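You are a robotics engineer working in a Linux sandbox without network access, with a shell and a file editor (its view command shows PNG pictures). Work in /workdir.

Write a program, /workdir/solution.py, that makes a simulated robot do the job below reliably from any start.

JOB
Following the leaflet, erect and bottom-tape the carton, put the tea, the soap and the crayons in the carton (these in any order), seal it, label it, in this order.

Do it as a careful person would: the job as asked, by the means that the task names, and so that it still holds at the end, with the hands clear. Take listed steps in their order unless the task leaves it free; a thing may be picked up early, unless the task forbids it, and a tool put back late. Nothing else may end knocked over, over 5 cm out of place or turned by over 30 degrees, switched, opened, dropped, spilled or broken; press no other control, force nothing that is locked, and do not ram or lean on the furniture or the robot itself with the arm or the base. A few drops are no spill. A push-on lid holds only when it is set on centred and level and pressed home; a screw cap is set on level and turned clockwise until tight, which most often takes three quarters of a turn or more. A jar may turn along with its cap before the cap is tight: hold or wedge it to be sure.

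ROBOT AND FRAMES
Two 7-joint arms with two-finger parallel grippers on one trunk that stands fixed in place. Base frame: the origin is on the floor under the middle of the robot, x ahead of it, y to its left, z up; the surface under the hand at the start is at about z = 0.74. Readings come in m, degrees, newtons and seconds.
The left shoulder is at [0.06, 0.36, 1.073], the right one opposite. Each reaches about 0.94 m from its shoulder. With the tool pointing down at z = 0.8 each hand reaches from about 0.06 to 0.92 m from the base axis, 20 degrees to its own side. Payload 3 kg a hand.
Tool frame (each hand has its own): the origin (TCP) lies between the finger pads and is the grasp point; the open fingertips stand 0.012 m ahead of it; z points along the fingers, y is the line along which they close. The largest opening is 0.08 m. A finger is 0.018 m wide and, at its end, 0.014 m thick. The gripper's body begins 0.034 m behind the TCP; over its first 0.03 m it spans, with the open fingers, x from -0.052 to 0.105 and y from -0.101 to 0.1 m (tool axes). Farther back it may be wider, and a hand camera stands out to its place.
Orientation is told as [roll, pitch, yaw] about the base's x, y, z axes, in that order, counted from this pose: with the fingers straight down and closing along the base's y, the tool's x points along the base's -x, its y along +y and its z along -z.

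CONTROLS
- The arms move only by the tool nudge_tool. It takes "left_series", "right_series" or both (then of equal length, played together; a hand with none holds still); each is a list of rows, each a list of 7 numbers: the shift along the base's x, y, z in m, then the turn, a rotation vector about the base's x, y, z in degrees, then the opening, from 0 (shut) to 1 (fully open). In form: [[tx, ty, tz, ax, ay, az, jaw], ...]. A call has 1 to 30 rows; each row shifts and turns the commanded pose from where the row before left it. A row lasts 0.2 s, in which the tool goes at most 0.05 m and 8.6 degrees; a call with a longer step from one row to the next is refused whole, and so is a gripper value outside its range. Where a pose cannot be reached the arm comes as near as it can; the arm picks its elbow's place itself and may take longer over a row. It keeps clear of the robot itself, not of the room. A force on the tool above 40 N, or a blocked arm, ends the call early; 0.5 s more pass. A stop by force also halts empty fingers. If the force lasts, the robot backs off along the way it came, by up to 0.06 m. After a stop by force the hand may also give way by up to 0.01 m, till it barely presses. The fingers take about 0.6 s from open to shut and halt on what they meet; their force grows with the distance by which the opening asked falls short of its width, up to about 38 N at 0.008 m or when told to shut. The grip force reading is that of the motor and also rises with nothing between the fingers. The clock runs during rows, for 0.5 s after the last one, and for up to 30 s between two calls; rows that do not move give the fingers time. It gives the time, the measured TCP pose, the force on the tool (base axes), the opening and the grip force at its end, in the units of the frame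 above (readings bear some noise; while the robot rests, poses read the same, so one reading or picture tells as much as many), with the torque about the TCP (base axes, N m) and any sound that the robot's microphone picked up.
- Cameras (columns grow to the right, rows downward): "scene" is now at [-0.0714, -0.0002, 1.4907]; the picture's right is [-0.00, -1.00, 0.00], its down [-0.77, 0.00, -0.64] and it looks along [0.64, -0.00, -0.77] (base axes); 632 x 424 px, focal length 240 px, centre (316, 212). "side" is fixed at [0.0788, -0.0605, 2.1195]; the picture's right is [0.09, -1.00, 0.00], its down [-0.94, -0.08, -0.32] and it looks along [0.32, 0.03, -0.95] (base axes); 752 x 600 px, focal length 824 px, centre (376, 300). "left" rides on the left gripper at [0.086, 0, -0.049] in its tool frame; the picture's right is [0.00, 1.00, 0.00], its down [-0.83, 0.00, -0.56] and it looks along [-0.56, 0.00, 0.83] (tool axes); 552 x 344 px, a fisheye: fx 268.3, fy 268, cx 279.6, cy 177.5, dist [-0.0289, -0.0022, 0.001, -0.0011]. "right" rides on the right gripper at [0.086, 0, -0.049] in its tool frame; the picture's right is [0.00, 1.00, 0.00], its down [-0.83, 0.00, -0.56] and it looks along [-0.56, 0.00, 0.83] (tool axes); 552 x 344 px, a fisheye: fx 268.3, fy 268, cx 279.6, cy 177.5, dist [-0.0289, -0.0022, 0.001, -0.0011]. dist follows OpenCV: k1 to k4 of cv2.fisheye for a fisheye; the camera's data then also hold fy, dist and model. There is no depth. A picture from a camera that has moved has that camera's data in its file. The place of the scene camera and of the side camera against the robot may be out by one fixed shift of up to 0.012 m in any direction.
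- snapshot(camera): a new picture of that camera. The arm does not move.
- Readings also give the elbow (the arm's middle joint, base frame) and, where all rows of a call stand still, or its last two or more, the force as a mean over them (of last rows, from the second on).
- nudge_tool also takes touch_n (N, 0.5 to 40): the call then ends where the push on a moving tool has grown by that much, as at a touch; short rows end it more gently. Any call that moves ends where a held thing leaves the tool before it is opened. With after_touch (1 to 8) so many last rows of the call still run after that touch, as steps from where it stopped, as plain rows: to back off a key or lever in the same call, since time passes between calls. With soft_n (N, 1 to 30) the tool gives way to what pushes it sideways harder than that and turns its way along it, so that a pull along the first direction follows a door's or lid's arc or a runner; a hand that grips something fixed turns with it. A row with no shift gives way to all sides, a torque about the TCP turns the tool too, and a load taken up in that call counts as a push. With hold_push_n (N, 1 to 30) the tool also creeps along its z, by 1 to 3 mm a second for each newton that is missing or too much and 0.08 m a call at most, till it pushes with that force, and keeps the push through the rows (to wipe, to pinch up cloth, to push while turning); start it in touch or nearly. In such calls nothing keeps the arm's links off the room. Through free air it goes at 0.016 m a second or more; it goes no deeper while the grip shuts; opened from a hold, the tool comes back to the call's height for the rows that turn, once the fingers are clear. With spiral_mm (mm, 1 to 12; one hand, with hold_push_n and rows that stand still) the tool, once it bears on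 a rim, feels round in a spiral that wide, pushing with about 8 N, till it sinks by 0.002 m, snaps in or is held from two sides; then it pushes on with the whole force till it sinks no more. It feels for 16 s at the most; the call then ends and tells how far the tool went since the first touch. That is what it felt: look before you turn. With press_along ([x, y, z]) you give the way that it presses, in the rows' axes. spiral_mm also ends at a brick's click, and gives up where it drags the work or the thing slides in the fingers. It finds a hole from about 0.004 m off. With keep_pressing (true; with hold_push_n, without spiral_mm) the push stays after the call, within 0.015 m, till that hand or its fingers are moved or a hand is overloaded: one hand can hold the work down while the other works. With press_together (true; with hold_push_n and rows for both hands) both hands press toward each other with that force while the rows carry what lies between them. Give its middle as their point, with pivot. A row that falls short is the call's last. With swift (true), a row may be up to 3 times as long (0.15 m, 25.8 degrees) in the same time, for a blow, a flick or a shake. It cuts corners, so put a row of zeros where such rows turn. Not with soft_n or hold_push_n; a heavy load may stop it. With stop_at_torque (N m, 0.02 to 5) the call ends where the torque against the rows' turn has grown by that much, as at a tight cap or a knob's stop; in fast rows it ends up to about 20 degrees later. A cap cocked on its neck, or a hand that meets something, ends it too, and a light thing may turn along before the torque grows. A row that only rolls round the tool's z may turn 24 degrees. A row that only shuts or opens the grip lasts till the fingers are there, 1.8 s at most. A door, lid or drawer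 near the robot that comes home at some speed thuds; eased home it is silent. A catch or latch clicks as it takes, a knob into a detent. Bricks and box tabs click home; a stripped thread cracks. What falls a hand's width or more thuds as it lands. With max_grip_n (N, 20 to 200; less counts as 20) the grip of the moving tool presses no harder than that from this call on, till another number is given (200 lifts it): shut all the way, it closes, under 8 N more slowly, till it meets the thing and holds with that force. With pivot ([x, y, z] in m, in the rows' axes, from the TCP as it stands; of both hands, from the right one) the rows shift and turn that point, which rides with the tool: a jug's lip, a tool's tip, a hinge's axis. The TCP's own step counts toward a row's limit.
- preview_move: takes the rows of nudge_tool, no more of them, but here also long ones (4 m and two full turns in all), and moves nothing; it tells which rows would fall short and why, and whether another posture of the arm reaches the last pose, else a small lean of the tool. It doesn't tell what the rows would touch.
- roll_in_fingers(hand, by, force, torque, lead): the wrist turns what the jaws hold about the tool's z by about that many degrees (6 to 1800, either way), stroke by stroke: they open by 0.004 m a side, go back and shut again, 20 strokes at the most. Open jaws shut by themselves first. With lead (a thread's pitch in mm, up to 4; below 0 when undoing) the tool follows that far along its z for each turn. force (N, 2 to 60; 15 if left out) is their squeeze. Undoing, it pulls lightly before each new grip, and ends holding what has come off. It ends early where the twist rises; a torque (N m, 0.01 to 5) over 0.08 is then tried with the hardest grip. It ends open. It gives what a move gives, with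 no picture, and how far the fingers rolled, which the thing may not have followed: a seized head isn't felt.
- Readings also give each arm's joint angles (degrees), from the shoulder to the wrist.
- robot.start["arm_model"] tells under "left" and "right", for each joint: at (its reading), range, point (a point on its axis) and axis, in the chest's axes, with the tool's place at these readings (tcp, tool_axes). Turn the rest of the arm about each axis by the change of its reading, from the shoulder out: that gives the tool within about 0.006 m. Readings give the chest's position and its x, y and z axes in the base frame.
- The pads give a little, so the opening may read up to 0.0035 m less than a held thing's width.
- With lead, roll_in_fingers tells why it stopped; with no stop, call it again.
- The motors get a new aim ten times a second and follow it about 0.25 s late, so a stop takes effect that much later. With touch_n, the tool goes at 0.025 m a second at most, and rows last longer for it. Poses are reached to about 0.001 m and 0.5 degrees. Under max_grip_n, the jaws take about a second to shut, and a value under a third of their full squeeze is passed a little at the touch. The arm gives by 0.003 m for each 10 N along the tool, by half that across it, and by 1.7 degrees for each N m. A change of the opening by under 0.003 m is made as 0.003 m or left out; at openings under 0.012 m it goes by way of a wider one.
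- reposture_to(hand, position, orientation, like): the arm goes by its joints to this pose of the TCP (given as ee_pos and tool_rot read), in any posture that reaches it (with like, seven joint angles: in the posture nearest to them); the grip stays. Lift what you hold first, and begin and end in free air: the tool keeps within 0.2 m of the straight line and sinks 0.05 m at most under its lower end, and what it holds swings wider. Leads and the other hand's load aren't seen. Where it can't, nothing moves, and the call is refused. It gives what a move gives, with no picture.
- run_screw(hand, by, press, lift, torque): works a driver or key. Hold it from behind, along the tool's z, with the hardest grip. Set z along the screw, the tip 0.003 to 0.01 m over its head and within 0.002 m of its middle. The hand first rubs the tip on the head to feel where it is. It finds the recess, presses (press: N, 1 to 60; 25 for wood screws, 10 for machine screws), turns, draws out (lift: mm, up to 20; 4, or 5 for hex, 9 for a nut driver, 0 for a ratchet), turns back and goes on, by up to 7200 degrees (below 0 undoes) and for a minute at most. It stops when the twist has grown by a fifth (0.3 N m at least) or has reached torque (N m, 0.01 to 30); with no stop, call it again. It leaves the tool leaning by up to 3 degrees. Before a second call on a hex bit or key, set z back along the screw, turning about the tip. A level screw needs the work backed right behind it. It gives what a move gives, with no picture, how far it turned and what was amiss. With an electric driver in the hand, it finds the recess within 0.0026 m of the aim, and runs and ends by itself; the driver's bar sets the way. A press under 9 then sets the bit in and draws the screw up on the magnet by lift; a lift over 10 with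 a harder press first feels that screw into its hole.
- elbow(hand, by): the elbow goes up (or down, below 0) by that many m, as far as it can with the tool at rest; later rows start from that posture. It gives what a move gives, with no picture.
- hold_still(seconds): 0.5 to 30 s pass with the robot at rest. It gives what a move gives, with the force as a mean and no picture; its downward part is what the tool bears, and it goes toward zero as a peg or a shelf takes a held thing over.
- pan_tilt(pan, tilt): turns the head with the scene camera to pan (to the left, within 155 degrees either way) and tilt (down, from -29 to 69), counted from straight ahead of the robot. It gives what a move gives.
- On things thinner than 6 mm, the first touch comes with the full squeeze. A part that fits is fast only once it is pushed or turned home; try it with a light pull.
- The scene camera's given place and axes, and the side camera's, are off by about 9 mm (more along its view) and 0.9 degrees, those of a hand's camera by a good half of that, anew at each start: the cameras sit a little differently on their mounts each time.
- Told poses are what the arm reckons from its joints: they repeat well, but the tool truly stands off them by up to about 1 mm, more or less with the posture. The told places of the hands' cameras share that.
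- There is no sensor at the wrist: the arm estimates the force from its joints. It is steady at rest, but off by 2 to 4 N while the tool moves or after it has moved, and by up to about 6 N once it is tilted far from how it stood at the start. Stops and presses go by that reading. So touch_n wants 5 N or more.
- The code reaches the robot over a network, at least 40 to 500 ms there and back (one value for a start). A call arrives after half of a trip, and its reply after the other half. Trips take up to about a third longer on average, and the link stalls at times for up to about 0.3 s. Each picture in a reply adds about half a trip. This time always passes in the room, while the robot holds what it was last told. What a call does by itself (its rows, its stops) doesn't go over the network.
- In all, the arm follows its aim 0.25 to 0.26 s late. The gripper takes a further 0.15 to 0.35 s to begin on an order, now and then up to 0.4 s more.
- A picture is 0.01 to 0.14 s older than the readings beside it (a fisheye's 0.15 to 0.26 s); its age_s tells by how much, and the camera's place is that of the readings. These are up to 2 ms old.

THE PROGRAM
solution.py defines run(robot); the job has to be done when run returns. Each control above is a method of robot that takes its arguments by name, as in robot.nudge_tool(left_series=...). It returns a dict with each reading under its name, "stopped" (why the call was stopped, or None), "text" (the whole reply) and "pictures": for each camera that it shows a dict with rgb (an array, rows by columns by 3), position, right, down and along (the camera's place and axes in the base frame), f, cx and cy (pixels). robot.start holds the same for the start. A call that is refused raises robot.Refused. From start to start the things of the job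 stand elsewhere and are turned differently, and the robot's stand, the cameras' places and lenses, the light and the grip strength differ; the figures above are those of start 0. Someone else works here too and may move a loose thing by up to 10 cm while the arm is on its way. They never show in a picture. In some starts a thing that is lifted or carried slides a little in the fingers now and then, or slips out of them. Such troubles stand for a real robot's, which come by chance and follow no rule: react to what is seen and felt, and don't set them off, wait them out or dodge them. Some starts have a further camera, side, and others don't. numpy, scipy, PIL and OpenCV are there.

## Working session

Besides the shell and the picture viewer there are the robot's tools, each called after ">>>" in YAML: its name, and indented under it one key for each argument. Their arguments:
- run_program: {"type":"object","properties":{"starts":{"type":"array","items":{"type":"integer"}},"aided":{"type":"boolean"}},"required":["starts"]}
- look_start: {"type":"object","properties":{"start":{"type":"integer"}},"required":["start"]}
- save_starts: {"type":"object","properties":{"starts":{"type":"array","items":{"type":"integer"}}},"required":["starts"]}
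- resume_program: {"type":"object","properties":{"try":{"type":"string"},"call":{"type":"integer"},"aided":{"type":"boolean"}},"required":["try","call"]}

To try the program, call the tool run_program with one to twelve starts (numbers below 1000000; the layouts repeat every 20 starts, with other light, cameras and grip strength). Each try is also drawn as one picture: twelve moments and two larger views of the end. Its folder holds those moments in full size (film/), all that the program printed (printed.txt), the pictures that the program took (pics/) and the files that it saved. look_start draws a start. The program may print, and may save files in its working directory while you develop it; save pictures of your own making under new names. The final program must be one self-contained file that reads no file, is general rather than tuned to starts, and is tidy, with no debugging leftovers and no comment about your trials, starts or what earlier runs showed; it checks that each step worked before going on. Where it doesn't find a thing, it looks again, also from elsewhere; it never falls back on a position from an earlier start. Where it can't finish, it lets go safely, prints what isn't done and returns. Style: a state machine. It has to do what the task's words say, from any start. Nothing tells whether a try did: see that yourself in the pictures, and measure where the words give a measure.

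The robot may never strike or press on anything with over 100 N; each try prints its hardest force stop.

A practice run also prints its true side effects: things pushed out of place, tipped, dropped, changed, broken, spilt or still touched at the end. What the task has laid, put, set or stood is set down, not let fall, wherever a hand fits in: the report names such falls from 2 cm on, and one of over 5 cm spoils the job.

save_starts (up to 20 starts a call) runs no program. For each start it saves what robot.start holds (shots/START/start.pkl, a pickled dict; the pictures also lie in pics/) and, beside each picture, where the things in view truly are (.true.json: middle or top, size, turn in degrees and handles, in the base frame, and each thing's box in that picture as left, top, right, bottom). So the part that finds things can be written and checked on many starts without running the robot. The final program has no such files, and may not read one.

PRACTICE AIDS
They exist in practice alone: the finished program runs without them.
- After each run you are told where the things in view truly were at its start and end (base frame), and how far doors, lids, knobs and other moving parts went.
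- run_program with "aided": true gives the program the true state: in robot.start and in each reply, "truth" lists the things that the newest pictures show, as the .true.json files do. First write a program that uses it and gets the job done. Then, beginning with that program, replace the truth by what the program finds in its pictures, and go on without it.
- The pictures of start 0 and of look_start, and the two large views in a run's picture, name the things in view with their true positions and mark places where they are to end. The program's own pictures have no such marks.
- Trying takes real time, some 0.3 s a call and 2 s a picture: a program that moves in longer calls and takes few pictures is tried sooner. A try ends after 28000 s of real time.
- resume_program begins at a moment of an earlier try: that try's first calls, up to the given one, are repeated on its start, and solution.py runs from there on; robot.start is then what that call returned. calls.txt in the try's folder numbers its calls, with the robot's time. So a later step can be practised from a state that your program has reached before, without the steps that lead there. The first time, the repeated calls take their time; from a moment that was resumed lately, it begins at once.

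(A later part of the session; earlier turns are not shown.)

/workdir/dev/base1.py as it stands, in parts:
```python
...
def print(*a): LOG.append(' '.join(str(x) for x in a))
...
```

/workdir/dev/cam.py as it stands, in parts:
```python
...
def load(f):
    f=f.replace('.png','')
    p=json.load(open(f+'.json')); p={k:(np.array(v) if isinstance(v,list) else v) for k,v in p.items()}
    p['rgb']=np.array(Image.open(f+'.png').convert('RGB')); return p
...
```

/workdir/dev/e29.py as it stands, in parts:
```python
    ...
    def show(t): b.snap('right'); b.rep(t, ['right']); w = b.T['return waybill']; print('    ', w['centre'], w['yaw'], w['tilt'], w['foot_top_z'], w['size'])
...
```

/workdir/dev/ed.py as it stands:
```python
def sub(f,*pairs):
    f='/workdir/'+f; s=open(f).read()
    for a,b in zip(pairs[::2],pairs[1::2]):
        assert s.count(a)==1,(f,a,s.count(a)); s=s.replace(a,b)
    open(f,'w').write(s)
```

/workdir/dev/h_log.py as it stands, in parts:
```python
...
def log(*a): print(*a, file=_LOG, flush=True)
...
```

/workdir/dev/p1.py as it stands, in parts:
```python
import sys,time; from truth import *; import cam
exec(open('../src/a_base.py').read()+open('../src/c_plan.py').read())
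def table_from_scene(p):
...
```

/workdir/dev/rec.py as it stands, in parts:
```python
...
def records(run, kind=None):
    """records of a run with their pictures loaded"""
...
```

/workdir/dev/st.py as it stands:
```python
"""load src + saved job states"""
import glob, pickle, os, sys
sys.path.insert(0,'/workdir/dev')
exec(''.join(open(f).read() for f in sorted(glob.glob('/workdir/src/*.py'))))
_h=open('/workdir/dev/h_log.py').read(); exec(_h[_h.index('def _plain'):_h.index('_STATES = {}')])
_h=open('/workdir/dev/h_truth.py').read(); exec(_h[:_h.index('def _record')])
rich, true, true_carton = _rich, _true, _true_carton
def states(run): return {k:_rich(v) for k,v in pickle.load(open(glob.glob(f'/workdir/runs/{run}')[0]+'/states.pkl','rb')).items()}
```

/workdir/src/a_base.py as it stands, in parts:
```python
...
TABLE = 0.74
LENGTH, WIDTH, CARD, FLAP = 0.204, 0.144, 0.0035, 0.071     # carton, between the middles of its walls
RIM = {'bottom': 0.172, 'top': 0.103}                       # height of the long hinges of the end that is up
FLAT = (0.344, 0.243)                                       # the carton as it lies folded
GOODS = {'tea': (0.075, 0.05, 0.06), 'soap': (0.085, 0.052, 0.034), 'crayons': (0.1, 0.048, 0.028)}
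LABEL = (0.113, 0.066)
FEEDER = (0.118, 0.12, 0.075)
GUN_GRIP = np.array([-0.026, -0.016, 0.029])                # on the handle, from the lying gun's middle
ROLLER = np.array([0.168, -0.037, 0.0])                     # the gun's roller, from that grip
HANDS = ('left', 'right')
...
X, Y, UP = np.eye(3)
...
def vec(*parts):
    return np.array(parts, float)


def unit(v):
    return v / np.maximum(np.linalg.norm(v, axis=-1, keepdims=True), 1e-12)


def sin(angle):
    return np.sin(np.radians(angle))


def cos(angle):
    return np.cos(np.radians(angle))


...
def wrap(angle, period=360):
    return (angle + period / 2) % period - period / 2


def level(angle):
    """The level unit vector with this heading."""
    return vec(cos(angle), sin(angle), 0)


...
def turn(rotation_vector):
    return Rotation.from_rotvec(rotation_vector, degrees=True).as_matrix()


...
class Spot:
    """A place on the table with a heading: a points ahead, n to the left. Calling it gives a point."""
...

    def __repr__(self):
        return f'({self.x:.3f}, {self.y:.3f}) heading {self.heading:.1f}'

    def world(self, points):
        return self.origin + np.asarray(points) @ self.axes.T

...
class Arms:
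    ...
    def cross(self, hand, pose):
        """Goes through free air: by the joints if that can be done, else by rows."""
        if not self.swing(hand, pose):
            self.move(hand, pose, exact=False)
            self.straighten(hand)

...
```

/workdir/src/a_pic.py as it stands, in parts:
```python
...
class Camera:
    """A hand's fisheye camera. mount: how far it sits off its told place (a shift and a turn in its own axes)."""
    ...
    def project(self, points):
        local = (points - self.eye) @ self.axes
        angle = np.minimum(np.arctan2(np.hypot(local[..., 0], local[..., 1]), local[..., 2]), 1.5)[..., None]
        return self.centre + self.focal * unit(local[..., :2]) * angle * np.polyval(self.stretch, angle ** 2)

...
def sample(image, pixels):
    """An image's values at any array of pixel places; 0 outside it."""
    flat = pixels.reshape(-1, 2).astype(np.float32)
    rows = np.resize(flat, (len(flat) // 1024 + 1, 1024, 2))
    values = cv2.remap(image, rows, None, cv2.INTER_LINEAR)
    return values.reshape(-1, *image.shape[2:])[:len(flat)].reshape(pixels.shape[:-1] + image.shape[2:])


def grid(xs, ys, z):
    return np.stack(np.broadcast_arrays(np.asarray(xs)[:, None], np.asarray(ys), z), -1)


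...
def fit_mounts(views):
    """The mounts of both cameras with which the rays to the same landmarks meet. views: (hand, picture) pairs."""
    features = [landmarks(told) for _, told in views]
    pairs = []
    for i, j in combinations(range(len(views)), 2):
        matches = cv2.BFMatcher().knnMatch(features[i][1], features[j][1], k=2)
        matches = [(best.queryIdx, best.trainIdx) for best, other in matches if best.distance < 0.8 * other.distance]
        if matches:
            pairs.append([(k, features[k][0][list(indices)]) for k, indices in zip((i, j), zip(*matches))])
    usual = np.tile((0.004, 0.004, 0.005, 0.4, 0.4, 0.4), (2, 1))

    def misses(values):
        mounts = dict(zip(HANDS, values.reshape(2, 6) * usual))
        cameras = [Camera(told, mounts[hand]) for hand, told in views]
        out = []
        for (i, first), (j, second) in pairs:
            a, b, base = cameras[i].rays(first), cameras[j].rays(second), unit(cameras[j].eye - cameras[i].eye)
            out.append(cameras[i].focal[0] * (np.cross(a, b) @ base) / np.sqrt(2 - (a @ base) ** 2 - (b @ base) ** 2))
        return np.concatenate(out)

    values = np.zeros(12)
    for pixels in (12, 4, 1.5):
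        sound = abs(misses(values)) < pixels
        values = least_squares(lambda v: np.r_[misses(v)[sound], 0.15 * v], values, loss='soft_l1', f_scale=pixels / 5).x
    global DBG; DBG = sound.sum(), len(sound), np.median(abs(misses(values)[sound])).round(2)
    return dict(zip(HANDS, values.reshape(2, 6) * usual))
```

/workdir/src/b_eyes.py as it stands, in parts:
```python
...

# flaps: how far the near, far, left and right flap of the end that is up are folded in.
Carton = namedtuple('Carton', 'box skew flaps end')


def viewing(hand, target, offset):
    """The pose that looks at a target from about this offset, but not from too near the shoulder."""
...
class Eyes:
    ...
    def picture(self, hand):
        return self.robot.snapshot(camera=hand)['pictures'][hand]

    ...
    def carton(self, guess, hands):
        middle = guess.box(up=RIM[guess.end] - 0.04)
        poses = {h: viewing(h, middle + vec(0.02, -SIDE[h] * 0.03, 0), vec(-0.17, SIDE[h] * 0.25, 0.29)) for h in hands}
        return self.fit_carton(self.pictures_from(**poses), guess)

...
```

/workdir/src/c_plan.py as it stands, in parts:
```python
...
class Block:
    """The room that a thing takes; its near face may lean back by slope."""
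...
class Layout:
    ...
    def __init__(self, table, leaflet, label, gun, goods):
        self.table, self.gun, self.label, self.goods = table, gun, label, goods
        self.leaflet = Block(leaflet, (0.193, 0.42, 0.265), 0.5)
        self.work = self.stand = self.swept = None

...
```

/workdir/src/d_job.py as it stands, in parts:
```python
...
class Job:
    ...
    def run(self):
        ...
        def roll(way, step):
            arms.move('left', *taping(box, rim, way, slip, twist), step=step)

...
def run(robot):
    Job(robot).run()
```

```bash
cd /workdir/dev; cat > vd.py <<'E'
from st import *; import st, time, cam; from rec import records
np.set_printoptions(linewidth=200,suppress=True,precision=2)
M=pickle.load(open('/workdir/dev/mounts.pkl','rb'))
def mounts(run):
    if run not in M:
        R=records(run,'mounts')
        if not R: return M[[k for k in M if k.split('_')[1]==run.split('_')[1]][0]]
        M[run]=fit_mounts([(p['camera'],p) for p in R[0]['pics']]); pickle.dump(M,open('/workdir/dev/mounts.pkl','wb'))
    return M[run]
E
cat > v2.py <<'E'
from vd import *
from collections import defaultdict
D=defaultdict(list)
for r in records('06[24]*','mounts'):
    T=r['T']; a=records(r['run'],'all')[0]; T=a['T']; S=lambda n,d=0:Spot(*T[n]['centre'][:2],T[n]['yaw']+d); tabs=[]
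    for p in r['pics']:
        c=Camera(p,mounts(r['run'])[p['camera']]); L=np.log(cv2.GaussianBlur(p['rgb'].astype(np.float32),(0,0),1)+2)
        v=sample(L,c.project(grid(np.arange(0.45,0.8,0.01),np.arange(-0.25,0.7,0.01),TABLE))).reshape(-1,3); v=v[v[:,1]>1]
        f=np.c_[v[:,0]-v[:,1],v[:,1]-v[:,2],v[:,1]*0.1]; f0=f[np.argmax((np.linalg.norm(f[::3,None]-f[None],axis=2)<0.025).sum(1))*3]; tab=np.median(v[np.linalg.norm(f-f0,axis=1)<0.04],0); tabs.append([tab[0]-tab[1],tab[1]-tab[2],tab[1]])
        fl=true('flat',T); g=S('red tape gun'); lb=S('return waybill',90)
        P={'card':[fl(a_,n,0.012) for a_ in(-0.1,0.05,0.1) for n in(-0.08,0,0.08)],'red':[g(-0.08,-0.016,0.042),g(0.07,0.008,0.055)],'roll':[g(0.046,0.055,0.053)],'feeder':[lb(0.04,s*0.048,0.073) for s in(1,-1)],'label':[lb(-0.02,0.0,0.075),lb(0.05,0.02,0.075)]}
        for n in GOODS: P[n]=[S(n,90)(s*GOODS[n][0]*0.4,0,GOODS[n][2]) for s in(1,-1)]
        P['floor']=[vec(0.5,-0.75,0.74)]; P['grey']=[vec(0.5,0.93,0.74)]
        if 'leaflet' in T: P['leaf']=[S('leaflet',90)(-0.0965+0.025,0.17,0.05)]
        for n,Q in P.items():
            for q in Q:
                uv=c.project(q)
                if 60<uv[0]<490 and 5<uv[1]<230: w=sample(L,uv[None])[0]-tab; D[n].append([w[0]-w[1],w[1]-w[2],w.max()])
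    tabs=np.array(tabs); print(r['run'],*[x for k in(0,1) for x in (tabs[k::2].mean(0),np.ptp(tabs[k::2],axis=0))])
for n,v in D.items(): print(n,len(v),*np.percentile(v,(3,25,50,75,97),axis=0).T)
E
python3 v2.py; python3 - <<'E'
import sys; sys.path.insert(0,'/workdir/dev')
from vd import *
R=records('064_start24','carton'); print(len(R))
P=[p for i in (0,1,3,6,8,9,13,16) for p in R[i]['pics']]
cam.show([cv2.resize(p['rgb'],None,fx=0.72,fy=0.72,interpolation=cv2.INTER_AREA) for p in P],4)
E
```

```text
062_start0 [0.08 0.17 5.15] [0.01 0.01 0.06] [0.1  0.14 5.18] [0.01 0.01 0.09]
062_start13 [0.09 0.21 4.95] [0.01 0.01 0.18] [0.06 0.2  4.9 ] [0.01 0.01 0.04]
062_start17 [0.13 0.19 4.83] [0.01 0.01 0.11] [0.13 0.18 4.95] [0.01 0.01 0.18]
062_start6 [0.11 0.22 4.84] [0.01 0.01 0.16] [0.13 0.23 4.9 ] [0.01 0.01 0.1 ]
064_start20 [0.1  0.23 5.18] [0.01 0.01 0.06] [0.09 0.23 5.17] [0.   0.01 0.09]
064_start21 [0.16 0.25 4.99] [0.01 0.02 0.14] [0.13 0.22 5.01] [0.01 0.01 0.05]
064_start22 [0.07 0.12 4.84] [0.01 0.01 0.1 ] [0.07 0.11 4.93] [0.01 0.01 0.14]
064_start24 [0.08 0.19 5.01] [0.01 0.01 0.12] [0.08 0.2  4.94] [0.01 0.   0.14]
064_start26 [0.07 0.18 4.82] [0.01 0.01 0.25] [0.11 0.21 4.95] [0.01 0.02 0.1 ]
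064_start28 [0.14 0.23 4.93] [0.01 0.01 0.08] [0.11 0.19 5.15] [0.   0.01 0.15]
064_start29 [0.09 0.16 5.01] [0.01 0.02 0.19] [0.13 0.18 5.08] [0.01 0.03 0.31]
064_start31 [0.04 0.13 4.91] [0.01 0.01 0.07] [0.1  0.18 4.9 ] [0.01 0.01 0.18]
064_start33 [0.14 0.23 4.92] [0.   0.01 0.09] [0.07 0.19 4.98] [0.01 0.01 0.07]
064_start35 [0.11 0.19 4.98] [0.01 0.01 0.03] [0.09 0.19 4.69] [0.   0.01 0.04]
064_start37 [0.09 0.18 4.81] [0.01 0.01 0.09] [0.14 0.22 4.94] [0.   0.   0.21]
064_start39 [0.1  0.23 4.83] [0.01 0.01 0.12] [0.09 0.21 4.91] [0.01 0.01 0.22]
card 978 [0.13 0.15 0.16 0.17 0.18] [0.16 0.18 0.19 0.2  0.22] [-0.44 -0.28 -0.18 -0.13 -0.05]
red 126 [0.48 0.62 0.79 0.89 0.97] [-0.12 -0.07 -0.04  0.06  0.25] [-0.25 -0.1  -0.04  0.03  0.18]
roll 54 [0.21 0.33 0.35 0.36 0.5 ] [0.1  0.29 0.52 0.57 0.6 ] [-0.24 -0.07 -0.02  0.03  0.08]
leaf 66 [-0.05 -0.04 -0.03 -0.03 -0.03] [-0.11 -0.1  -0.09 -0.09 -0.08] [0.16 0.23 0.26 0.31 0.34]
feeder 187 [-0.14 -0.12 -0.11 -0.1  -0.06] [-0.24 -0.22 -0.21 -0.2  -0.15] [-0.7  -0.63 -0.59 -0.53 -0.26]
label 197 [-0.07 -0.06 -0.04  0.01  0.05] [-0.19 -0.17 -0.11  0.1   0.35] [0.06 0.13 0.3  0.49 0.55]
tea 184 [-0.58 -0.55 -0.5  -0.4  -0.15] [-0.06  0.09  0.15  0.18  0.2 ] [-0.42 -0.35 -0.3  -0.24  0.3 ]
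soap 200 [0.   0.1  0.12 0.13 0.14] [0.05 0.53 0.7  0.8  0.92] [0.09 0.16 0.19 0.24 0.46]
crayons 152 [-0.56 -0.5  -0.44 -0.39 -0.14] [-0.59 -0.56 -0.53 -0.5  -0.26] [-0.15 -0.04  0.01  0.06  0.33]
20
```

View /tmp/a.png

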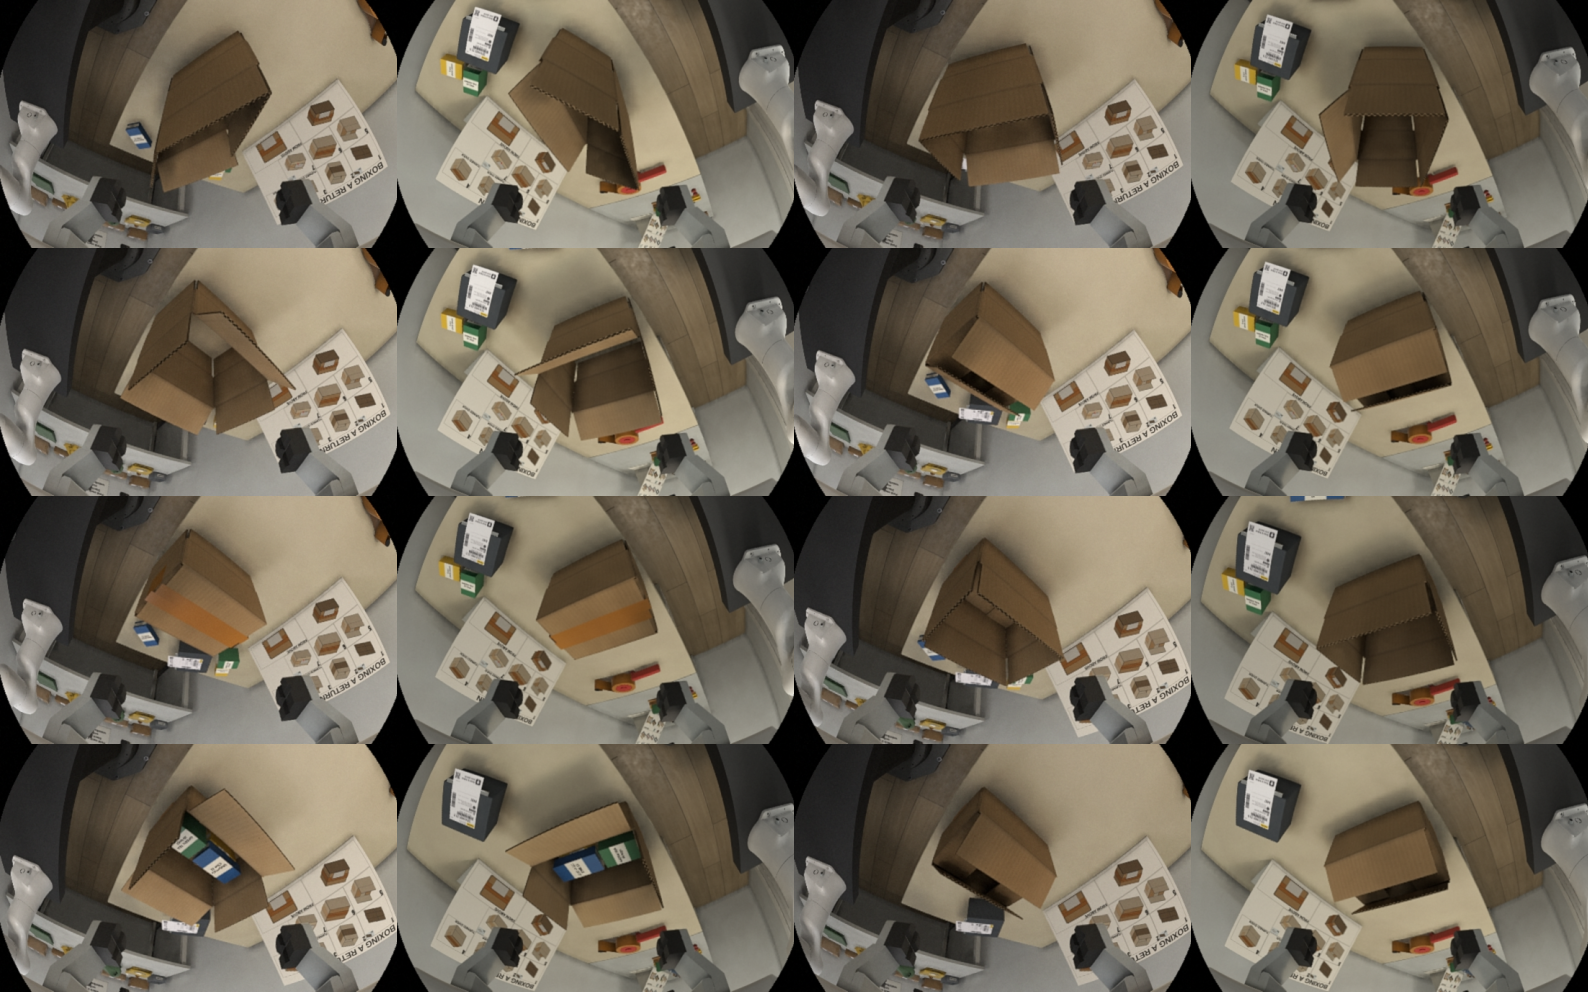

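```bash
cd /workdir/dev; python3 - <<'E'
from ed import sub
sub('src/a_pic.py',"    global DBG; DBG = sound.sum(), len(sound), np.median(abs(misses(values)[sound])).round(2)\n","")
open('/workdir/src/a_pic.py','a').write('''

def log_colours(told):
    """For each pixel: red over green, green over blue, and green, as logarithms."""
    return np.log(cv2.GaussianBlur(told['rgb'].astype(np.float32), (0, 0), 0.8) + 4) @ np.float32([[1, 0, 0], [-1, 1, 1], [0, -1, 0]])


def table_colour(pictures):
    """The commonest colour where the table is."""
    places = grid(np.arange(0.45, 0.8, 0.025), np.arange(-0.25, 0.75, 0.025), TABLE)
    seen = np.vstack([sample(log_colours(told), Camera(told).project(places)).reshape(-1, 3) for told in pictures])
    seen = seen[(seen[:, 2] > 3) & (seen[:, 0] + seen[:, 1] < 0.5)]
    alike = np.linalg.norm((seen[:, None] - seen) * (1, 1, 0.1), axis=2) < 0.03
    return np.median(seen[alike[alike.sum(1).argmax()]], 0)


def ramp(values, none, full):
    return np.clip((values - none) / (full - none), 0, 1)


class Picture(Camera):
    """A hand camera's picture, its colours counted from the table's."""

    TINTS = {'card': (0.16, 0.19), 'tape': (0.36, 0.52), 'red': (0.8, -0.04), 'paper': (-0.035, -0.1), 'feeder': (-0.11, -0.21),
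             'tea': (-0.48, 0.15), 'soap': (0.12, 0.7), 'crayons': (-0.44, -0.53)}

    def __init__(self, told, mount, table):
        super().__init__(told, mount)
        self.colour = log_colours(told) - table
        rows, columns = np.indices(self.colour.shape[:2])
        across, down = (columns - self.centre[0]) / self.focal[0], (rows - self.centre[1]) / self.focal[1]
        fingers = (down > 0.24 + np.maximum(abs(across) - 0.6, 0)) & (abs(across) > 0.27) | (down > 0.55)
        self.clear = np.float32((np.hypot(across, down) < 0.99) & ~fingers)
        u, v = (cv2.Sobel(self.colour * np.float32((1.5, 1.5, 1)), -1, *order, scale=1 / 8) for order in ((1, 0), (0, 1)))
        tensor = cv2.GaussianBlur(np.dstack([(u * u).sum(2), (u * v).sum(2), (v * v).sum(2)]), (0, 0), 0.7)
        strongest = cv2.blur(cv2.dilate(tensor[..., 0] + tensor[..., 2], np.ones((7, 7))), (5, 5))
        self.edges = tensor * (self.clear / (strongest + 0.025 ** 2))[..., None]

    def tinted(self, name):
        """How surely, from 0 to 1, each pixel has the hue of a thing."""
        tint = (self.colour[..., 0] + 1j * self.colour[..., 1]) / complex(*self.TINTS[name])
        return np.float32(ramp(tint.real, 0.4, 0.7) * ramp(abs(np.angle(tint, deg=True)), 28, 18)) * self.clear

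    def white(self):
        return ramp(self.colour[..., 2], 0.1, 0.25) * ramp(self.colour[..., 0] + self.colour[..., 1], 0, -0.06) * self.clear

    def at(self, image, points):
        return sample(image, self.project(points))

    def sees(self, points, faces):
        """Which points are hidden by none of some rectangles."""
        corner, sides = faces[:, 0] - self.eye, faces[:, (1, 3)] - faces[:, :1]
        normal, sight = np.cross(sides[:, 0], sides[:, 1]), points - self.eye
        share = (corner * normal).sum(1) / (sight @ normal.T + 1e-15)
        hidden = share < 0.992
        for side in sides[:, 0], sides[:, 1]:
            hidden &= abs((share * (sight @ side.T) - (corner * side).sum(1)) / (side * side).sum(1) - 0.5) < 0.5
        return ~hidden.any(-1)


def outlines(faces, count):
    """count points along each side of each face."""
    shares = np.arange(count)[:, None] / count
    return (faces[:, :, None] * (1 - shares) + np.roll(faces, -1, 1)[:, :, None] * shares).reshape(len(faces), -1, 3)
''')
open('/workdir/src/a_shapes.py','w').write('''# ---------------------------------------------------------------------------- shapes, as rectangular faces

# flaps: how far the near, far, left and right flap of the end that is up are folded in.
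Carton = namedtuple('Carton', 'box skew flaps end')


def face(middle, along, up):
    """The rectangle that rises by up from a side with this middle."""
    return [middle - along / 2, middle + along / 2, middle + along / 2 + up, middle - along / 2 + up]


DIM = dict(out=0.0035, wl=0.2, ws=0.14, fl=0.196, fs=0.13, hl=0.071, hs=0.071, fo=0.002, rl=0.0, rs=-0.004, base=0.0)
def carton_faces(carton):
    box, faces, D = carton.box, [], DIM
    long, short = 0.2 * box.a, 0.14 * level(box.heading + carton.skew)
    for offset, along, angle, k in zip((-long, long, short, -short), (short, short, long, long), carton.flaps, 'ssll'):
        along = unit(along)
        out = np.cross(along, UP) * np.sign(np.cross(along, UP) @ offset)
        foot, rim = box() + offset / 2, (RIM[carton.end] + D['r' + k]) * UP
        faces += [face(foot + D['out'] * out + D['base'] * UP, D['w' + k] * along, rim - D['base'] * UP),
                  face(foot + rim + D['fo'] * (out * cos(angle) + UP * sin(angle)), D['f' + k] * along, D['h' + k] * (UP * cos(angle) - out * sin(angle)))]
    return np.array(faces)
''')
sub('src/b_eyes.py',"""# flaps: how far the near, far, left and right flap of the end that is up are folded in.
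Carton = namedtuple('Carton', 'box skew flaps end')


""","")
E
cat >> vd.py <<'E'
_TC={}
def pics(r):
    run=r['run']
    if run not in _TC:
        R=records(run,'mounts') or records('*_'+run.split('_')[1],'mounts'); _TC[run]={h:table_colour([p for p in R[0]['pics'] if p['camera']==h]) for h in HANDS}
    P=[Picture(p,mounts(run)[p['camera']],_TC[run][p['camera']]) for p in r['pics']]
    for a,p in zip(P,r['pics']): a.rgb=p['rgb']
    return P
def draw(p,F,im=None,s=2,size=280,col=(0,255,255)):
    im=(255*(p.rgb/255.)**0.7).astype(np.uint8) if im is None else np.dstack([np.uint8(np.clip(im,0,1)*255)]*3)
    im=cv2.resize(im,None,fx=s,fy=s,interpolation=cv2.INTER_CUBIC); O=outlines(F,14).reshape(-1,3); uv=(p.project(O[p.sees(O,F)])+0.5)*s-0.5
    if col:
        for u in uv: cv2.circle(im,tuple(np.round(u).astype(int)),1,col,-1)
    c=(uv.min(0)+uv.max(0))/2; return cv2.getRectSubPix(im,(int(size*s),int(size*s)),tuple(map(float,np.round(c)+0.5)))
E
python3 - <<'E'
import sys; sys.path.insert(0,'/workdir/dev')
from vd import *
R=records('064_start24','carton'); ims=[]
for i,k in ((0,1),(3,0),(16,0)):
    r=R[i]; c=true_carton(r['T'],rich(r['args'])[-1].end); p=pics(r)[k]; F=carton_faces(c)
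    ims+=[draw(p,F,size=250),draw(p,F,p.edges[...,0]+p.edges[...,2],size=250,col=None),draw(p,F,p.tinted('card'),1,500,col=None)]
cam.show(ims,3)
E
```

```text
(no output)
```

View /tmp/a.png

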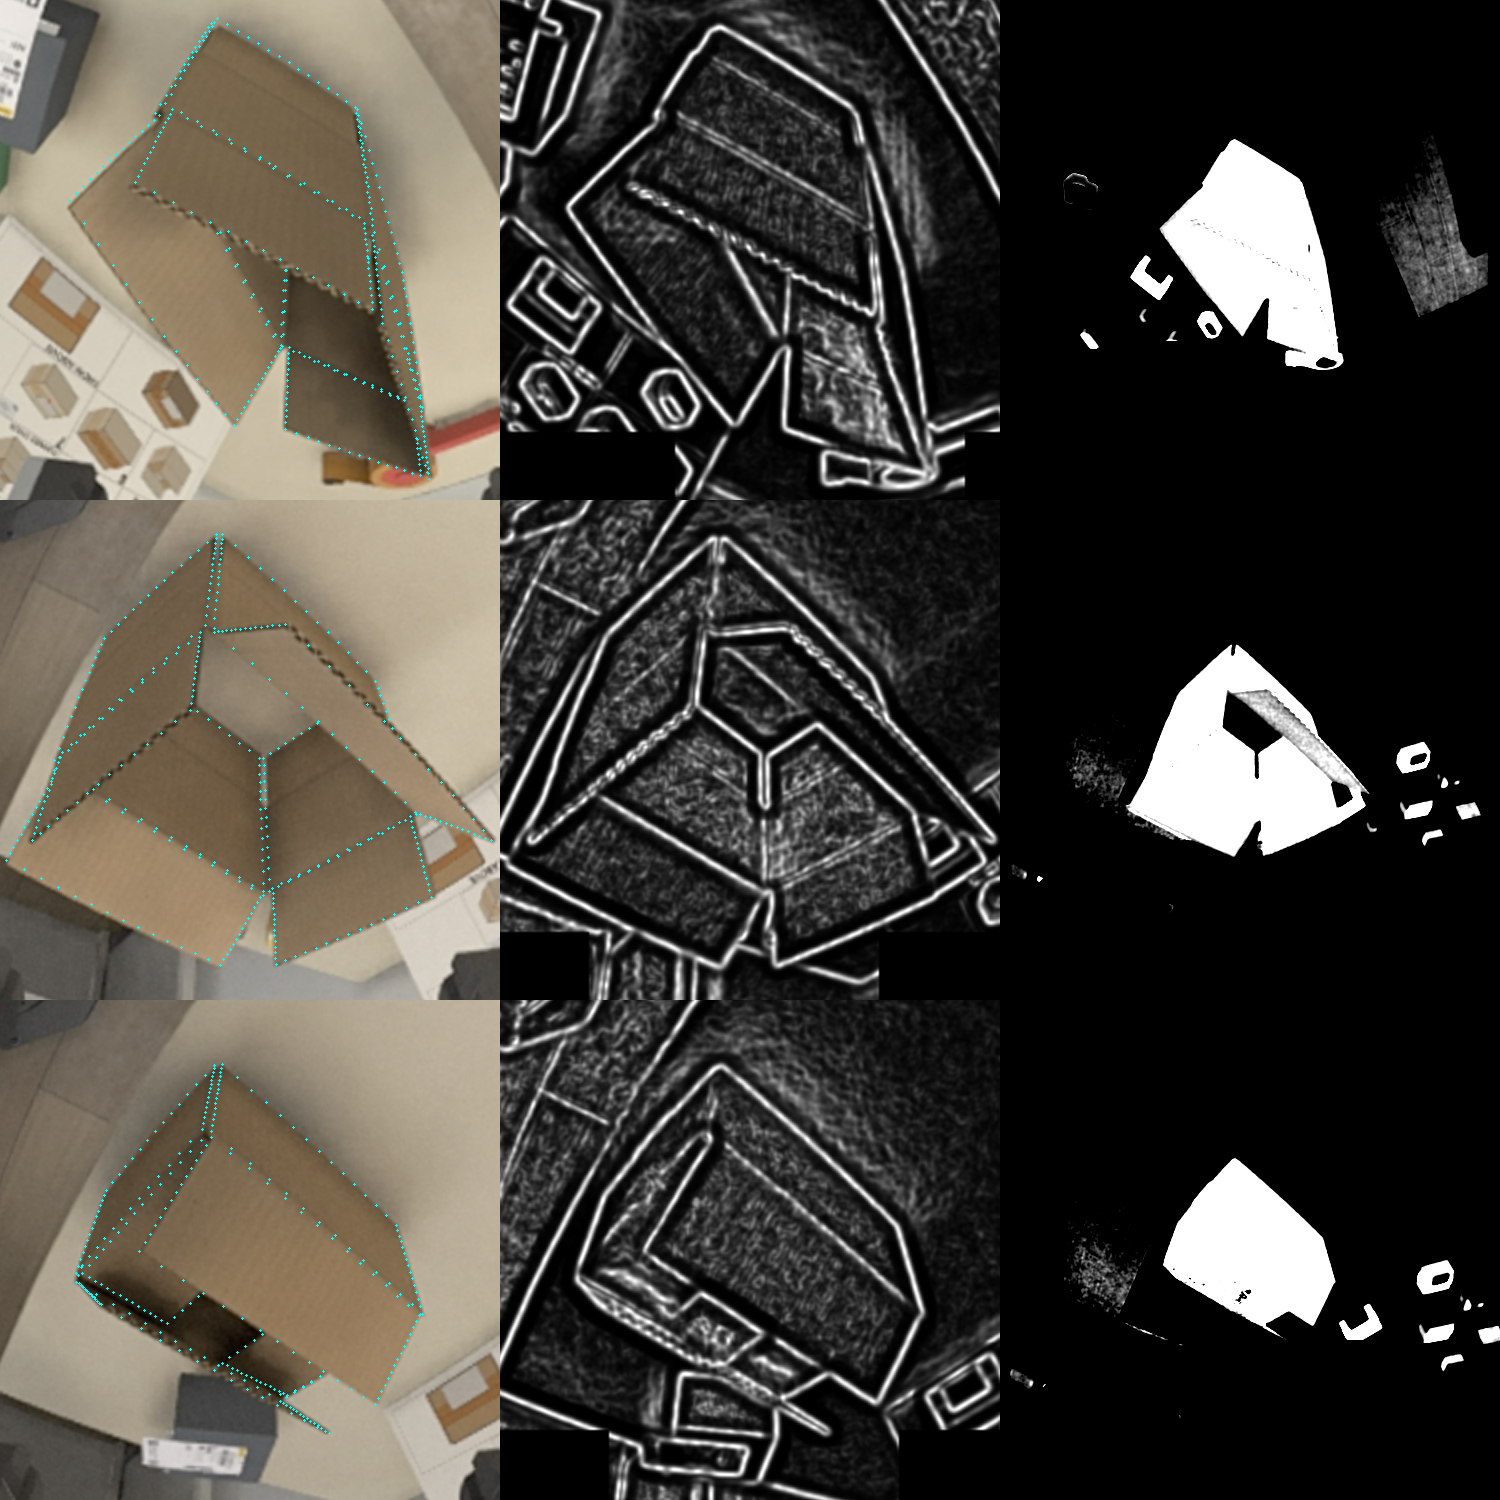

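```bash
cd /workdir/dev; python3 - <<'E'
s=open('/workdir/src/a_pic.py').read(); s=s[:s.index('\n\ndef outlines')]; open('/workdir/src/a_pic.py','w').write(s)
open('/workdir/src/a_shapes.py','w').write('''# ---------------------------------------------------------------------------- fitting shapes to pictures

def face(middle, along, up):
    """The rectangle that rises by up from a side with this middle."""
    return [middle - along / 2, middle + along / 2, middle + along / 2 + up, middle - along / 2 + up]


def cuboid(size, foot=(0, 0, 0)):
    a, n, up = np.diag(size)
    sides = [face(s * across / 2, along, up) for s in (1, -1) for across, along in ((a, n), (n, a))]
    return np.array(sides + [face(up - a / 2, n, a), face(-a / 2, n, a)]) + foot


def agreement(faces, picture, mask):
    """The area of a shape's silhouette, the mask's sum over it, the length of its edges in view and how much of that shows."""
    shares = np.arange(16)[:, None] / 16
    ring = (faces[:, :, None] * (1 - shares) + np.roll(faces, -1, 1)[:, :, None] * shares).reshape(len(faces), -1, 3)
    pixels = picture.project(ring)
    cover = np.zeros(mask.shape, np.uint8)
    for polygon in np.int32(pixels[:, ::2] * 16):
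        cv2.fillPoly(cover, [polygon], 1, shift=4)
    piece = np.roll(pixels[:, ::2], -1, 1) - pixels[:, ::2]
    uu, uv, vv, clear = np.moveaxis(sample(picture.edges, pixels[:, 1::2]), -1, 0)
    u, v = np.moveaxis(unit(piece), -1, 0)
    length = np.linalg.norm(piece, axis=-1) * clear * picture.sees(ring[:, 1::2], faces)
    area = cv2.countNonZero(cover)
    return (area * cv2.mean(picture.clear, cover)[0], area * cv2.mean(mask, cover)[0], length.sum(),
            (length * np.maximum((uu - vv) * (v * v - u * u) - 4 * uv * u * v, 0)).sum())


def climb(score, values, steps, halvings):
    """The values near these with the highest score, sought in ever smaller steps."""
    best, moves = score(values), np.diag(steps)[np.nonzero(steps)]
    for _ in range(halvings):
        start = None
        while start is not values:
            start = values
            for move in (*moves, *-moves, None):
                trial = 2 * values - start if move is None else values + move
                if (value := score(trial)) > best:
                    values, best = trial, value
        moves = moves / 2
    return values


class Shape:
    """How a thing looks. Its values are x, y, heading and whatever else about it can change."""

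    steps, period = (0.008, 0.008, 6), 360
    least_cover, least_edges = 0.5, 0.3

    def faces(self, values):
        return Spot(*values).world(self.own_faces)

    def plausible(self, values, pictures):
        return True

    def candidates(self, pictures, masks, within):
        """Values to start from: all headings, where the pictures show most of the thing's colour."""
        places = grid(np.arange(0.15, 1.15, 0.01), np.arange(-0.65, 0.9, 0.01), TABLE + self.height)
        shown, clear = (sum(p.at(image, places) for p, image in zip(pictures, images))
                        for images in ([np.maximum(mask, 0) for mask in masks], [p.clear for p in pictures]))
        share = cv2.GaussianBlur(shown / (clear + 0.5) * within(places), (0, 0), self.extent / 0.01)
        for _ in range(2):
            peak = places[np.unravel_index(share.argmax(), share.shape)]
            share[np.linalg.norm(places - peak, axis=-1) < 2 * self.extent] = 0
            yield from (vec(*peak[:2], heading) for heading in range(0, self.period, 15))

    def fit(self, pictures, guess=None, within=None):
        """The values that explain the pictures best, from a guess or from anywhere within a region; None if none do."""
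        masks = [np.float32(self.mask(p)) * p.clear for p in pictures]

        def totals(values):
            faces = self.faces(values)
            return np.sum([agreement(faces, *view) for view in zip(pictures, masks)], 0)

        def rough(values):
            return totals(values) @ (0, 1, 0, 0.5)

        def fine(values):
            return totals(values) @ (0, 1, -3, 12)

        starts = [guess] if within is None else sorted(self.candidates(pictures, masks, within), key=rough)[-6:]
        fits = [self.polish(fine, climb(rough, start, 2 * vec(*self.steps), 3)) for start in starts]
        for values in sorted(fits, key=fine, reverse=True):
            area, covered, length, shown = totals(values)
            self.dbg = round(covered / (area + 1), 2), round(shown / (length + 1), 2)
            if area > 200 and covered > self.least_cover * area and shown > self.least_edges * length and self.plausible(values, pictures):
                self.score = fine(values)
                return values
        return None

    def polish(self, score, values):
        return climb(score, values, vec(*self.steps) / 2, 5)


class GoodShape(Shape):
    period, extent, least_cover = 180, 0.035, 0.25

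    def __init__(self, name, size):
        self.name, self.size, self.own_faces, self.height = name, size, cuboid(size), 0.7 * size[2]

    def mask(self, picture):
        return np.maximum(2 * picture.tinted(self.name), 1.1 * closed(picture.white(), 7)) - 1


class FlatShape(Shape):
    height, extent, steps = 0.01, 0.1, (0.008, 0.008, 3)
    own_faces = np.array([face(vec(a, 0, z), FLAT[1] * Y, vec(length, 0, rise))
                          for a, z, length, rise in ((-0.171, 0.007, 0.14, 0.005), (-0.031, 0.0127, 0.202, 0))])

    def mask(self, picture):
        return 2 * closed(picture.tinted('card'), 7) - 1

    def plausible(self, values, pictures):
        """The dark slots between the flaps are behind the middle."""
        slots = [Spot(*values).world(grid(a + np.arange(-0.012, 0.013, 0.002), np.r_[-0.11:-0.06:8j, 0.06:0.11:8j], 0.011))
                 for a in (-0.031, 0.031)]
        behind, ahead = (sum(np.ptp(p.at(p.colour[..., 2] * p.clear, slot).mean(1)) for p in pictures) for slot in slots)
        return behind > ahead


class GunShape(Shape):
    height, extent = 0.04, 0.03
    own_faces = cuboid((0.133, 0.021, 0.025), (-0.0785, -0.016, 0.0165))

    def mask(self, picture):
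        return 2 * picture.tinted('red') - 1

    def candidates(self, *arguments):
        """Most of the red is the hub's."""
        for x, y, heading in super().candidates(*arguments):
            yield vec(x - 0.046 * cos(heading), y - 0.046 * sin(heading), heading)

    def plausible(self, values, pictures):
        hub = Spot(*values).world([vec(0.046, 0.008, 0.054) + 0.022 * level(angle) for angle in range(0, 360, 20)])
        return max(p.at(p.tinted('red'), hub).mean() for p in pictures) > 0.6


class HeldGunShape(GunShape):
    """Its values: how far the handle has slid along the left tool's x and z, and turned about its y."""

    steps, plausible = (0.004, 0.004, 2), Shape.plausible

    def __init__(self, hand):
        self.hand = hand

    def faces(self, values):
        in_hand = (self.own_faces - GUN_GRIP) * (1, -1, -1) @ turn(Y * values[2]) + (values[0], 0, values[1])
        return self.hand.p + in_hand @ self.hand.R.T


class FeederShape(Shape):
    """The feeder with the label that stands out of it, about the label's middle."""

    height, extent = 0.06, 0.06
    own_faces = np.vstack([cuboid(vec(*FEEDER) - 0.001 * UP, 0.026 * X), [face(vec(-LABEL[0] / 2, 0, FEEDER[2]), LABEL[1] * Y, LABEL[0] * X)]])

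    def mask(self, picture):
        return np.maximum(2 * picture.tinted('feeder') * ramp(picture.colour[..., 2], -0.1, -0.3), 1.1 * closed(picture.white(), 9)) - 1

    def candidates(self, *arguments):
        for x, y, heading in super().candidates(*arguments):
            yield vec(x - 0.026 * cos(heading), y - 0.026 * sin(heading), heading)


class LeafletShape(Shape):
    height, extent, steps, least_cover = 0.1, 0.1, (0.02, 0.02, 6), 0.3
    own_faces = np.array([face(-LEAFLET[0] / 2 * X, LEAFLET[1] * Y, LEAFLET[2] * vec(LEAFLET_SLOPE, 0, 1))])

    def mask(self, picture):
        paper = picture.white()
        printed = cv2.dilate(np.float32(closed(paper, 15) - paper > 0.7), np.ones((31, 31)))
        return closed(paper, 25) * (1 + printed) - 1


# flaps: how far the near, far, left and right flap of the end that is up are folded in.
Carton = namedtuple('Carton', 'box skew flaps end')


class CartonShape(Shape):
    """The standing carton. Its further values are the skew and the four flaps."""

    height, extent, steps = 0.1, 0.08, (0.008, 0.008, 4, 4, 8, 8, 8, 8)

    def __init__(self, guess):
        self.rim, self.guess = RIM[guess.end], vec(*guess.box, guess.skew, *guess.flaps)

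    def faces(self, values):
        x, y, heading, skew, *flaps = values
        long, short = level(heading), level(heading + skew)
        along, out = np.array([short, short, long, long]), level(heading + vec(skew + 90, skew - 90, 90, -90))
        feet = vec(x, y, TABLE) + [-0.1 * long, 0.1 * long, 0.07 * short, -0.07 * short]
        wall, flap, rim, angle = np.array([(0.14, 0.14, 0.2, 0.2), (0.13, 0.13, 0.196, 0.196),
                                           self.rim - vec(0.004, 0.004, 0, 0), flaps])[..., None]
        hinges = feet + rim * UP + 0.002 * (out * cos(angle) + UP * sin(angle))
        return np.hstack([face(feet + CARD * out, wall * along, rim * UP),
                          face(hinges, flap * along, FLAP * (UP * cos(angle) - out * sin(angle)))]).swapaxes(0, 1)

    def mask(self, picture):
        card = np.maximum(picture.tinted('card'), picture.tinted('tape'))
        return np.maximum(2 * card, ramp(picture.colour[..., 2], -1.2, -1.6)) - 1

    def candidates(self, *arguments):
        for x, y, heading in super().candidates(*arguments):
            if abs(wrap(heading - self.guess[2])) < 90:
                yield vec(x, y, heading, *self.guess[3:])

    def polish(self, score, values):
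        for i in (6, 7, 4, 5) * 2:
            values = climb(score, values, vec(*self.steps) / 2, 2) if i == 6 else values
            values = max([values] + [np.r_[values[:i], angle, values[i + 1:]] for angle in range(-90, 91, 4)], key=score)
        return super().polish(score, values)
''')
from ed import sub
sub('src/a_pic.py',"self.edges = tensor * (self.clear / (strongest + 0.025 ** 2))[..., None]","self.edges = np.dstack([tensor / (strongest + 0.025 ** 2)[..., None], self.clear])",
"class Picture(",'''def closed(mask, size):
    return cv2.morphologyEx(mask, cv2.MORPH_CLOSE, np.ones((size, size)))


class Picture(''')
sub('src/a_base.py',"    return vec(cos(angle), sin(angle), 0)","    return np.array([cos(angle), sin(angle), 0 * angle]).T",
"GUN_GRIP =","LEAFLET, LEAFLET_SLOPE = (0.193, 0.42, 0.265), 0.5\nGUN_GRIP =",
"    def __repr__(self):","    def __iter__(self):\n        return iter((self.x, self.y, self.heading))\n\n    def __repr__(self):")
sub('src/c_plan.py',"Block(leaflet, (0.193, 0.42, 0.265), 0.5)","Block(leaflet, LEAFLET, LEAFLET_SLOPE)")
E
cat > v3.py <<'E'
from vd import *
cv2.setNumThreads(1); E=[]; t=time.time()
for run in sorted(glob.glob('/workdir/runs/'+sys.argv[1])):
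  for i,r in enumerate(records(run.split('/')[-1],'carton')):
    g=rich(r['args'])[-1]
    try: c=true_carton(r['T'],g.end)
    except Exception: continue
    P=pics(r); S=CartonShape(g); v=S.fit(P,S.guess); T=np.array([*c.box,c.skew,*c.flaps],float)
    if v is None: print(r['run'],i,'None',S.dbg,T); continue
    e=(v-T)*(1000,1000,1,1,1,1,1,1); E.append([*e,*S.dbg])
    if (abs(e)>(2,2,1.5,2,6+100*(T[6]>30),6+100*(T[6]>30),5,5)).any(): print(r['run'],i,len(P),e.round(1),S.dbg,T[3:].round())
print(len(E),(time.time()-t)/len(E),'mean',np.nanmedian(E,0),'sd',np.nanstd(E,0),'min',np.min(E,0)[-2:])
E
export OMP_NUM_THREADS=1; python3 v3.py '064_start2[0-4]' > /tmp/f1 & python3 v3.py '064_start2[5-9]' > /tmp/f2; wait; cat /tmp/f1 /tmp/f2
```

```text
064_start20 4 2 [ 1.3 -2.   0.2 -0.  -5.7 -1.8  0.1  3.4] (np.float64(0.91), np.float64(0.4)) [ 87.  55.   0. -41. -45.]
064_start20 5 2 [ 1.4  2.2 -0.6  0.4 -3.7  0.8  4.  -0.5] (np.float64(0.91), np.float64(0.43)) [ 87.  55.  54. -41. -45.]
064_start20 7 1 [  0.5   1.    0.   -0.5  -1.6   2.2   0.  -11.5] (np.float64(0.92), np.float64(0.48)) [88. 89. 89. 53. 52.]
064_start20 8 2 [  1.2   1.7  -0.3  -0.1  31.2 -45.2  17.   21.5] (np.float64(0.93), np.float64(0.41)) [87. 90. 90. 90. 90.]
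064_start20 10 2 [ 2.   0.  -0.4  0.  86.4 -0.4  2.5  0.4] (np.float64(0.93), np.float64(0.37)) [ 93.  -1.   0. -68. -68.]
064_start20 13 2 [ 2.   1.5 -0.2 -0.1 -0.2  0.3  2.5 -1. ] (np.float64(0.8), np.float64(0.36)) [ 93.  -1.   0. -68. -68.]
064_start20 14 2 [ 2.1  2.3 -0.3 -0.1 -5.1  0.7  2.8 -2.1] (np.float64(0.83), np.float64(0.37)) [ 93.  54.   0. -68. -68.]
064_start21 0 None (np.float64(0.91), np.float64(0.27)) [  0.37   0.01  71.92  47.1    0.     0.     0.1  -28.4 ]
064_start21 5 2 [ 0.6  3.  -0.6  0.5 -3.1 -0.4  3.8  0. ] (np.float64(0.9), np.float64(0.42)) [ 87.  54.  54. -40. -45.]
064_start21 7 1 [ 1.   2.5  0.5 -0.5  1.2  3.5  0.  -8.9] (np.float64(0.91), np.float64(0.47)) [87. 89. 89. 53. 52.]
064_start21 8 2 [  0.8   2.    0.1  -0.3  29.   18.2 -40.8 -25.3] (np.float64(0.88), np.float64(0.39)) [87. 90. 90. 90. 90.]
064_start21 10 2 [ 0.5  1.5  0.5 -0.5 81.2 -0.2  2.3  1.6] (np.float64(0.91), np.float64(0.36)) [ 93.  -1.   0. -68. -69.]
064_start21 12 2 [ 1.5  4.   0.   0.5  0.2 -0.5  1.8 -1.2] (np.float64(0.87), np.float64(0.34)) [ 93.  -1.   0. -68. -69.]
064_start21 14 2 [ 0.5  3.3  0.2  0.  -4.1 -0.7  1.9 -1. ] (np.float64(0.81), np.float64(0.36)) [ 93.  54.   0. -68. -68.]
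064_start21 17 1 [ 1.   2.8  0.5 -0.2 -0.2 -1.4  1.2 -5.5] (np.float64(0.95), np.float64(0.48)) [93. 88. 88. 43. 42.]
064_start21 18 2 [ -0.2   1.7  -0.3   0.   19.5  17.8 -40.8 -27.3] (np.float64(0.88), np.float64(0.42)) [93. 90. 90. 90. 90.]
064_start22 4 2 [ 0.5  2.4 -0.2  0.7 -3.  -2.   3.   0. ] (np.float64(0.91), np.float64(0.44)) [ 88.  54.   0. -39. -45.]
064_start22 5 2 [ 0.9  3.4 -0.  -0.1 -3.4  0.9  4.4 -1. ] (np.float64(0.9), np.float64(0.41)) [ 88.  54.  54. -39. -45.]
064_start22 7 1 [-0.2  2.   0.   0.5 26.  -3.7 -0.5  3. ] (np.float64(0.93), np.float64(0.53)) [88. 88. 88. 53. 52.]
064_start24 3 2 [ 0.6  1.2  0.   0.2  0.  -0.5  1.5 11.1] (np.float64(0.89), np.float64(0.43)) [ 87.   0.   0. -40. -45.]
064_start24 5 2 [ 1.   3.1 -0.3  0.4 -1.1  0.1  4.  -0.1] (np.float64(0.9), np.float64(0.44)) [ 88.  54.  54. -40. -45.]
064_start24 7 1 [0.  3.  0.1 1.2 2.2 3.2 1.2 6. ] (np.float64(0.91), np.float64(0.48)) [88. 88. 88. 53. 52.]
064_start24 8 2 [ -0.7   1.4  -0.3  -1.2  36.5   3.8 -16.8 -20.8] (np.float64(0.9), np.float64(0.45)) [87. 90. 90. 90. 90.]
064_start24 9 2 [ 0.5  1.7 -0.1  0.  47.2  0.2  1.4 -0.9] (np.float64(0.94), np.float64(0.35)) [93. -1. -0.  1.  1.]
064_start24 10 2 [ 1.4  0.  -0.1  0.  85.9  0.5  1.5  2.2] (np.float64(0.92), np.float64(0.39)) [ 93.  -1.  -0. -68. -68.]
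064_start24 14 2 [ 2.1  2.3 -0.3  0.  -4.1  0.5  1.5 -0.6] (np.float64(0.82), np.float64(0.39)) [ 93.  54.  -0. -68. -67.]
064_start24 15 2 [ 1.4  2.5 -0.  -0.5 -1.9  1.4  1.4 -0.5] (np.float64(0.83), np.float64(0.4)) [ 93.  54.  54. -67. -67.]
064_start24 17 1 [-0.7  2.5 -0.6 -2.2 17.  -0.7  1.5 -8.2] (np.float64(0.93), np.float64(0.51)) [93. 88. 88. 43. 42.]
064_start24 18 2 [  0.9   1.   -0.1   0.   24.   36.5 -16.3 -21.3] (np.float64(0.9), np.float64(0.46)) [93. 90. 90. 90. 90.]
064_start24 19 2 [ 1.8  0.   0.2 -0.5 35.8  4.1 79.1 -0.7] (np.float64(0.7), np.float64(0.41)) [93. 90. 90. 90. 90.]
64 1.06995290517807 mean [ 0.77  1.   -0.06  0.   -0.17 -0.5   1.08  0.    0.91  0.4 ] sd [ 0.77  1.22  0.33  0.53 24.96  8.14 12.87  7.16  0.05  0.05] min [0.7  0.32]
064_start26 0 None (np.float64(0.88), np.float64(0.24)) [  0.36   0.14  73.98  39.8    0.     0.     0.1  -26.7 ]
064_start26 2 2 [ 3.6 -3.   0.3 -3.2 -3.5  3.  -1.5  1.2] (np.float64(0.91), np.float64(0.38)) [ 87.   0.   0.   0. -27.]
064_start28 0 None (np.float64(0.9), np.float64(0.24)) [  0.44   0.22  73.63  39.2   -0.     0.     0.1  -26.5 ]
064_start28 3 2 [ 1.   0.9 -0.6 -0.4 -1.  -1.2 -0.4  7.9] (np.float64(0.92), np.float64(0.42)) [ 86.  -0.   0. -40. -44.]
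064_start28 7 1 [ 0.   2.  -0.5  0.8 -2.5 -3.8  0.2  0.8] (np.float64(0.93), np.float64(0.58)) [88. 88. 88. 53. 52.]
064_start28 8 2 [ -0.8   1.7   0.2   1.2  28.5  13.5 -16.3 -21.5] (np.float64(0.92), np.float64(0.5)) [88. 90. 90. 90. 90.]
064_start28 9 2 [ 1.8  0.4 -0.1 -0.9 58.1 -0.2 -0.8  0.6] (np.float64(0.94), np.float64(0.35)) [92. -1.  0.  1.  0.]
064_start28 10 2 [ 2.7  2.   0.  -0.1 86.6 -0.4 -0.   0.2] (np.float64(0.92), np.float64(0.36)) [ 92.  -1.   0. -68. -68.]
064_start28 11 2 [ 2.5  1.   0.2 -1.1 -2.7 -0.4 -2.5  0.7] (np.float64(0.89), np.float64(0.4)) [ 92.  -1.   0. -68. -68.]
064_start28 12 2 [ 2.5  1.3  0.  -0.6 -2.2  0.  -1.2 -0.2] (np.float64(0.89), np.float64(0.39)) [ 92.  -1.   0. -68. -68.]
064_start28 13 2 [ 2.8  1.   0.  -0.9 -2.5  0.  -2.5  0. ] (np.float64(0.81), np.float64(0.37)) [ 92.  -1.   0. -68. -68.]
064_start28 14 2 [ 1.8  3.3 -0.2  0.  -2.2 -1.   1.6 -1.6] (np.float64(0.82), np.float64(0.38)) [ 92.  54.   0. -68. -68.]
064_start28 15 2 [ 2.4  3.6 -0.  -0.4 -1.9  1.9  1.8 -2. ] (np.float64(0.82), np.float64(0.4)) [ 92.  54.  54. -68. -68.]
22 1.219432375647805 mean [ 1.02  1.23 -0.12 -0.01 -1.85 -0.33 -0.22  0.5   0.92  0.43] sd [ 1.2   1.2   0.26  0.85 28.91  5.22  3.52  5.02  0.04  0.06] min [0.81 0.35]
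```

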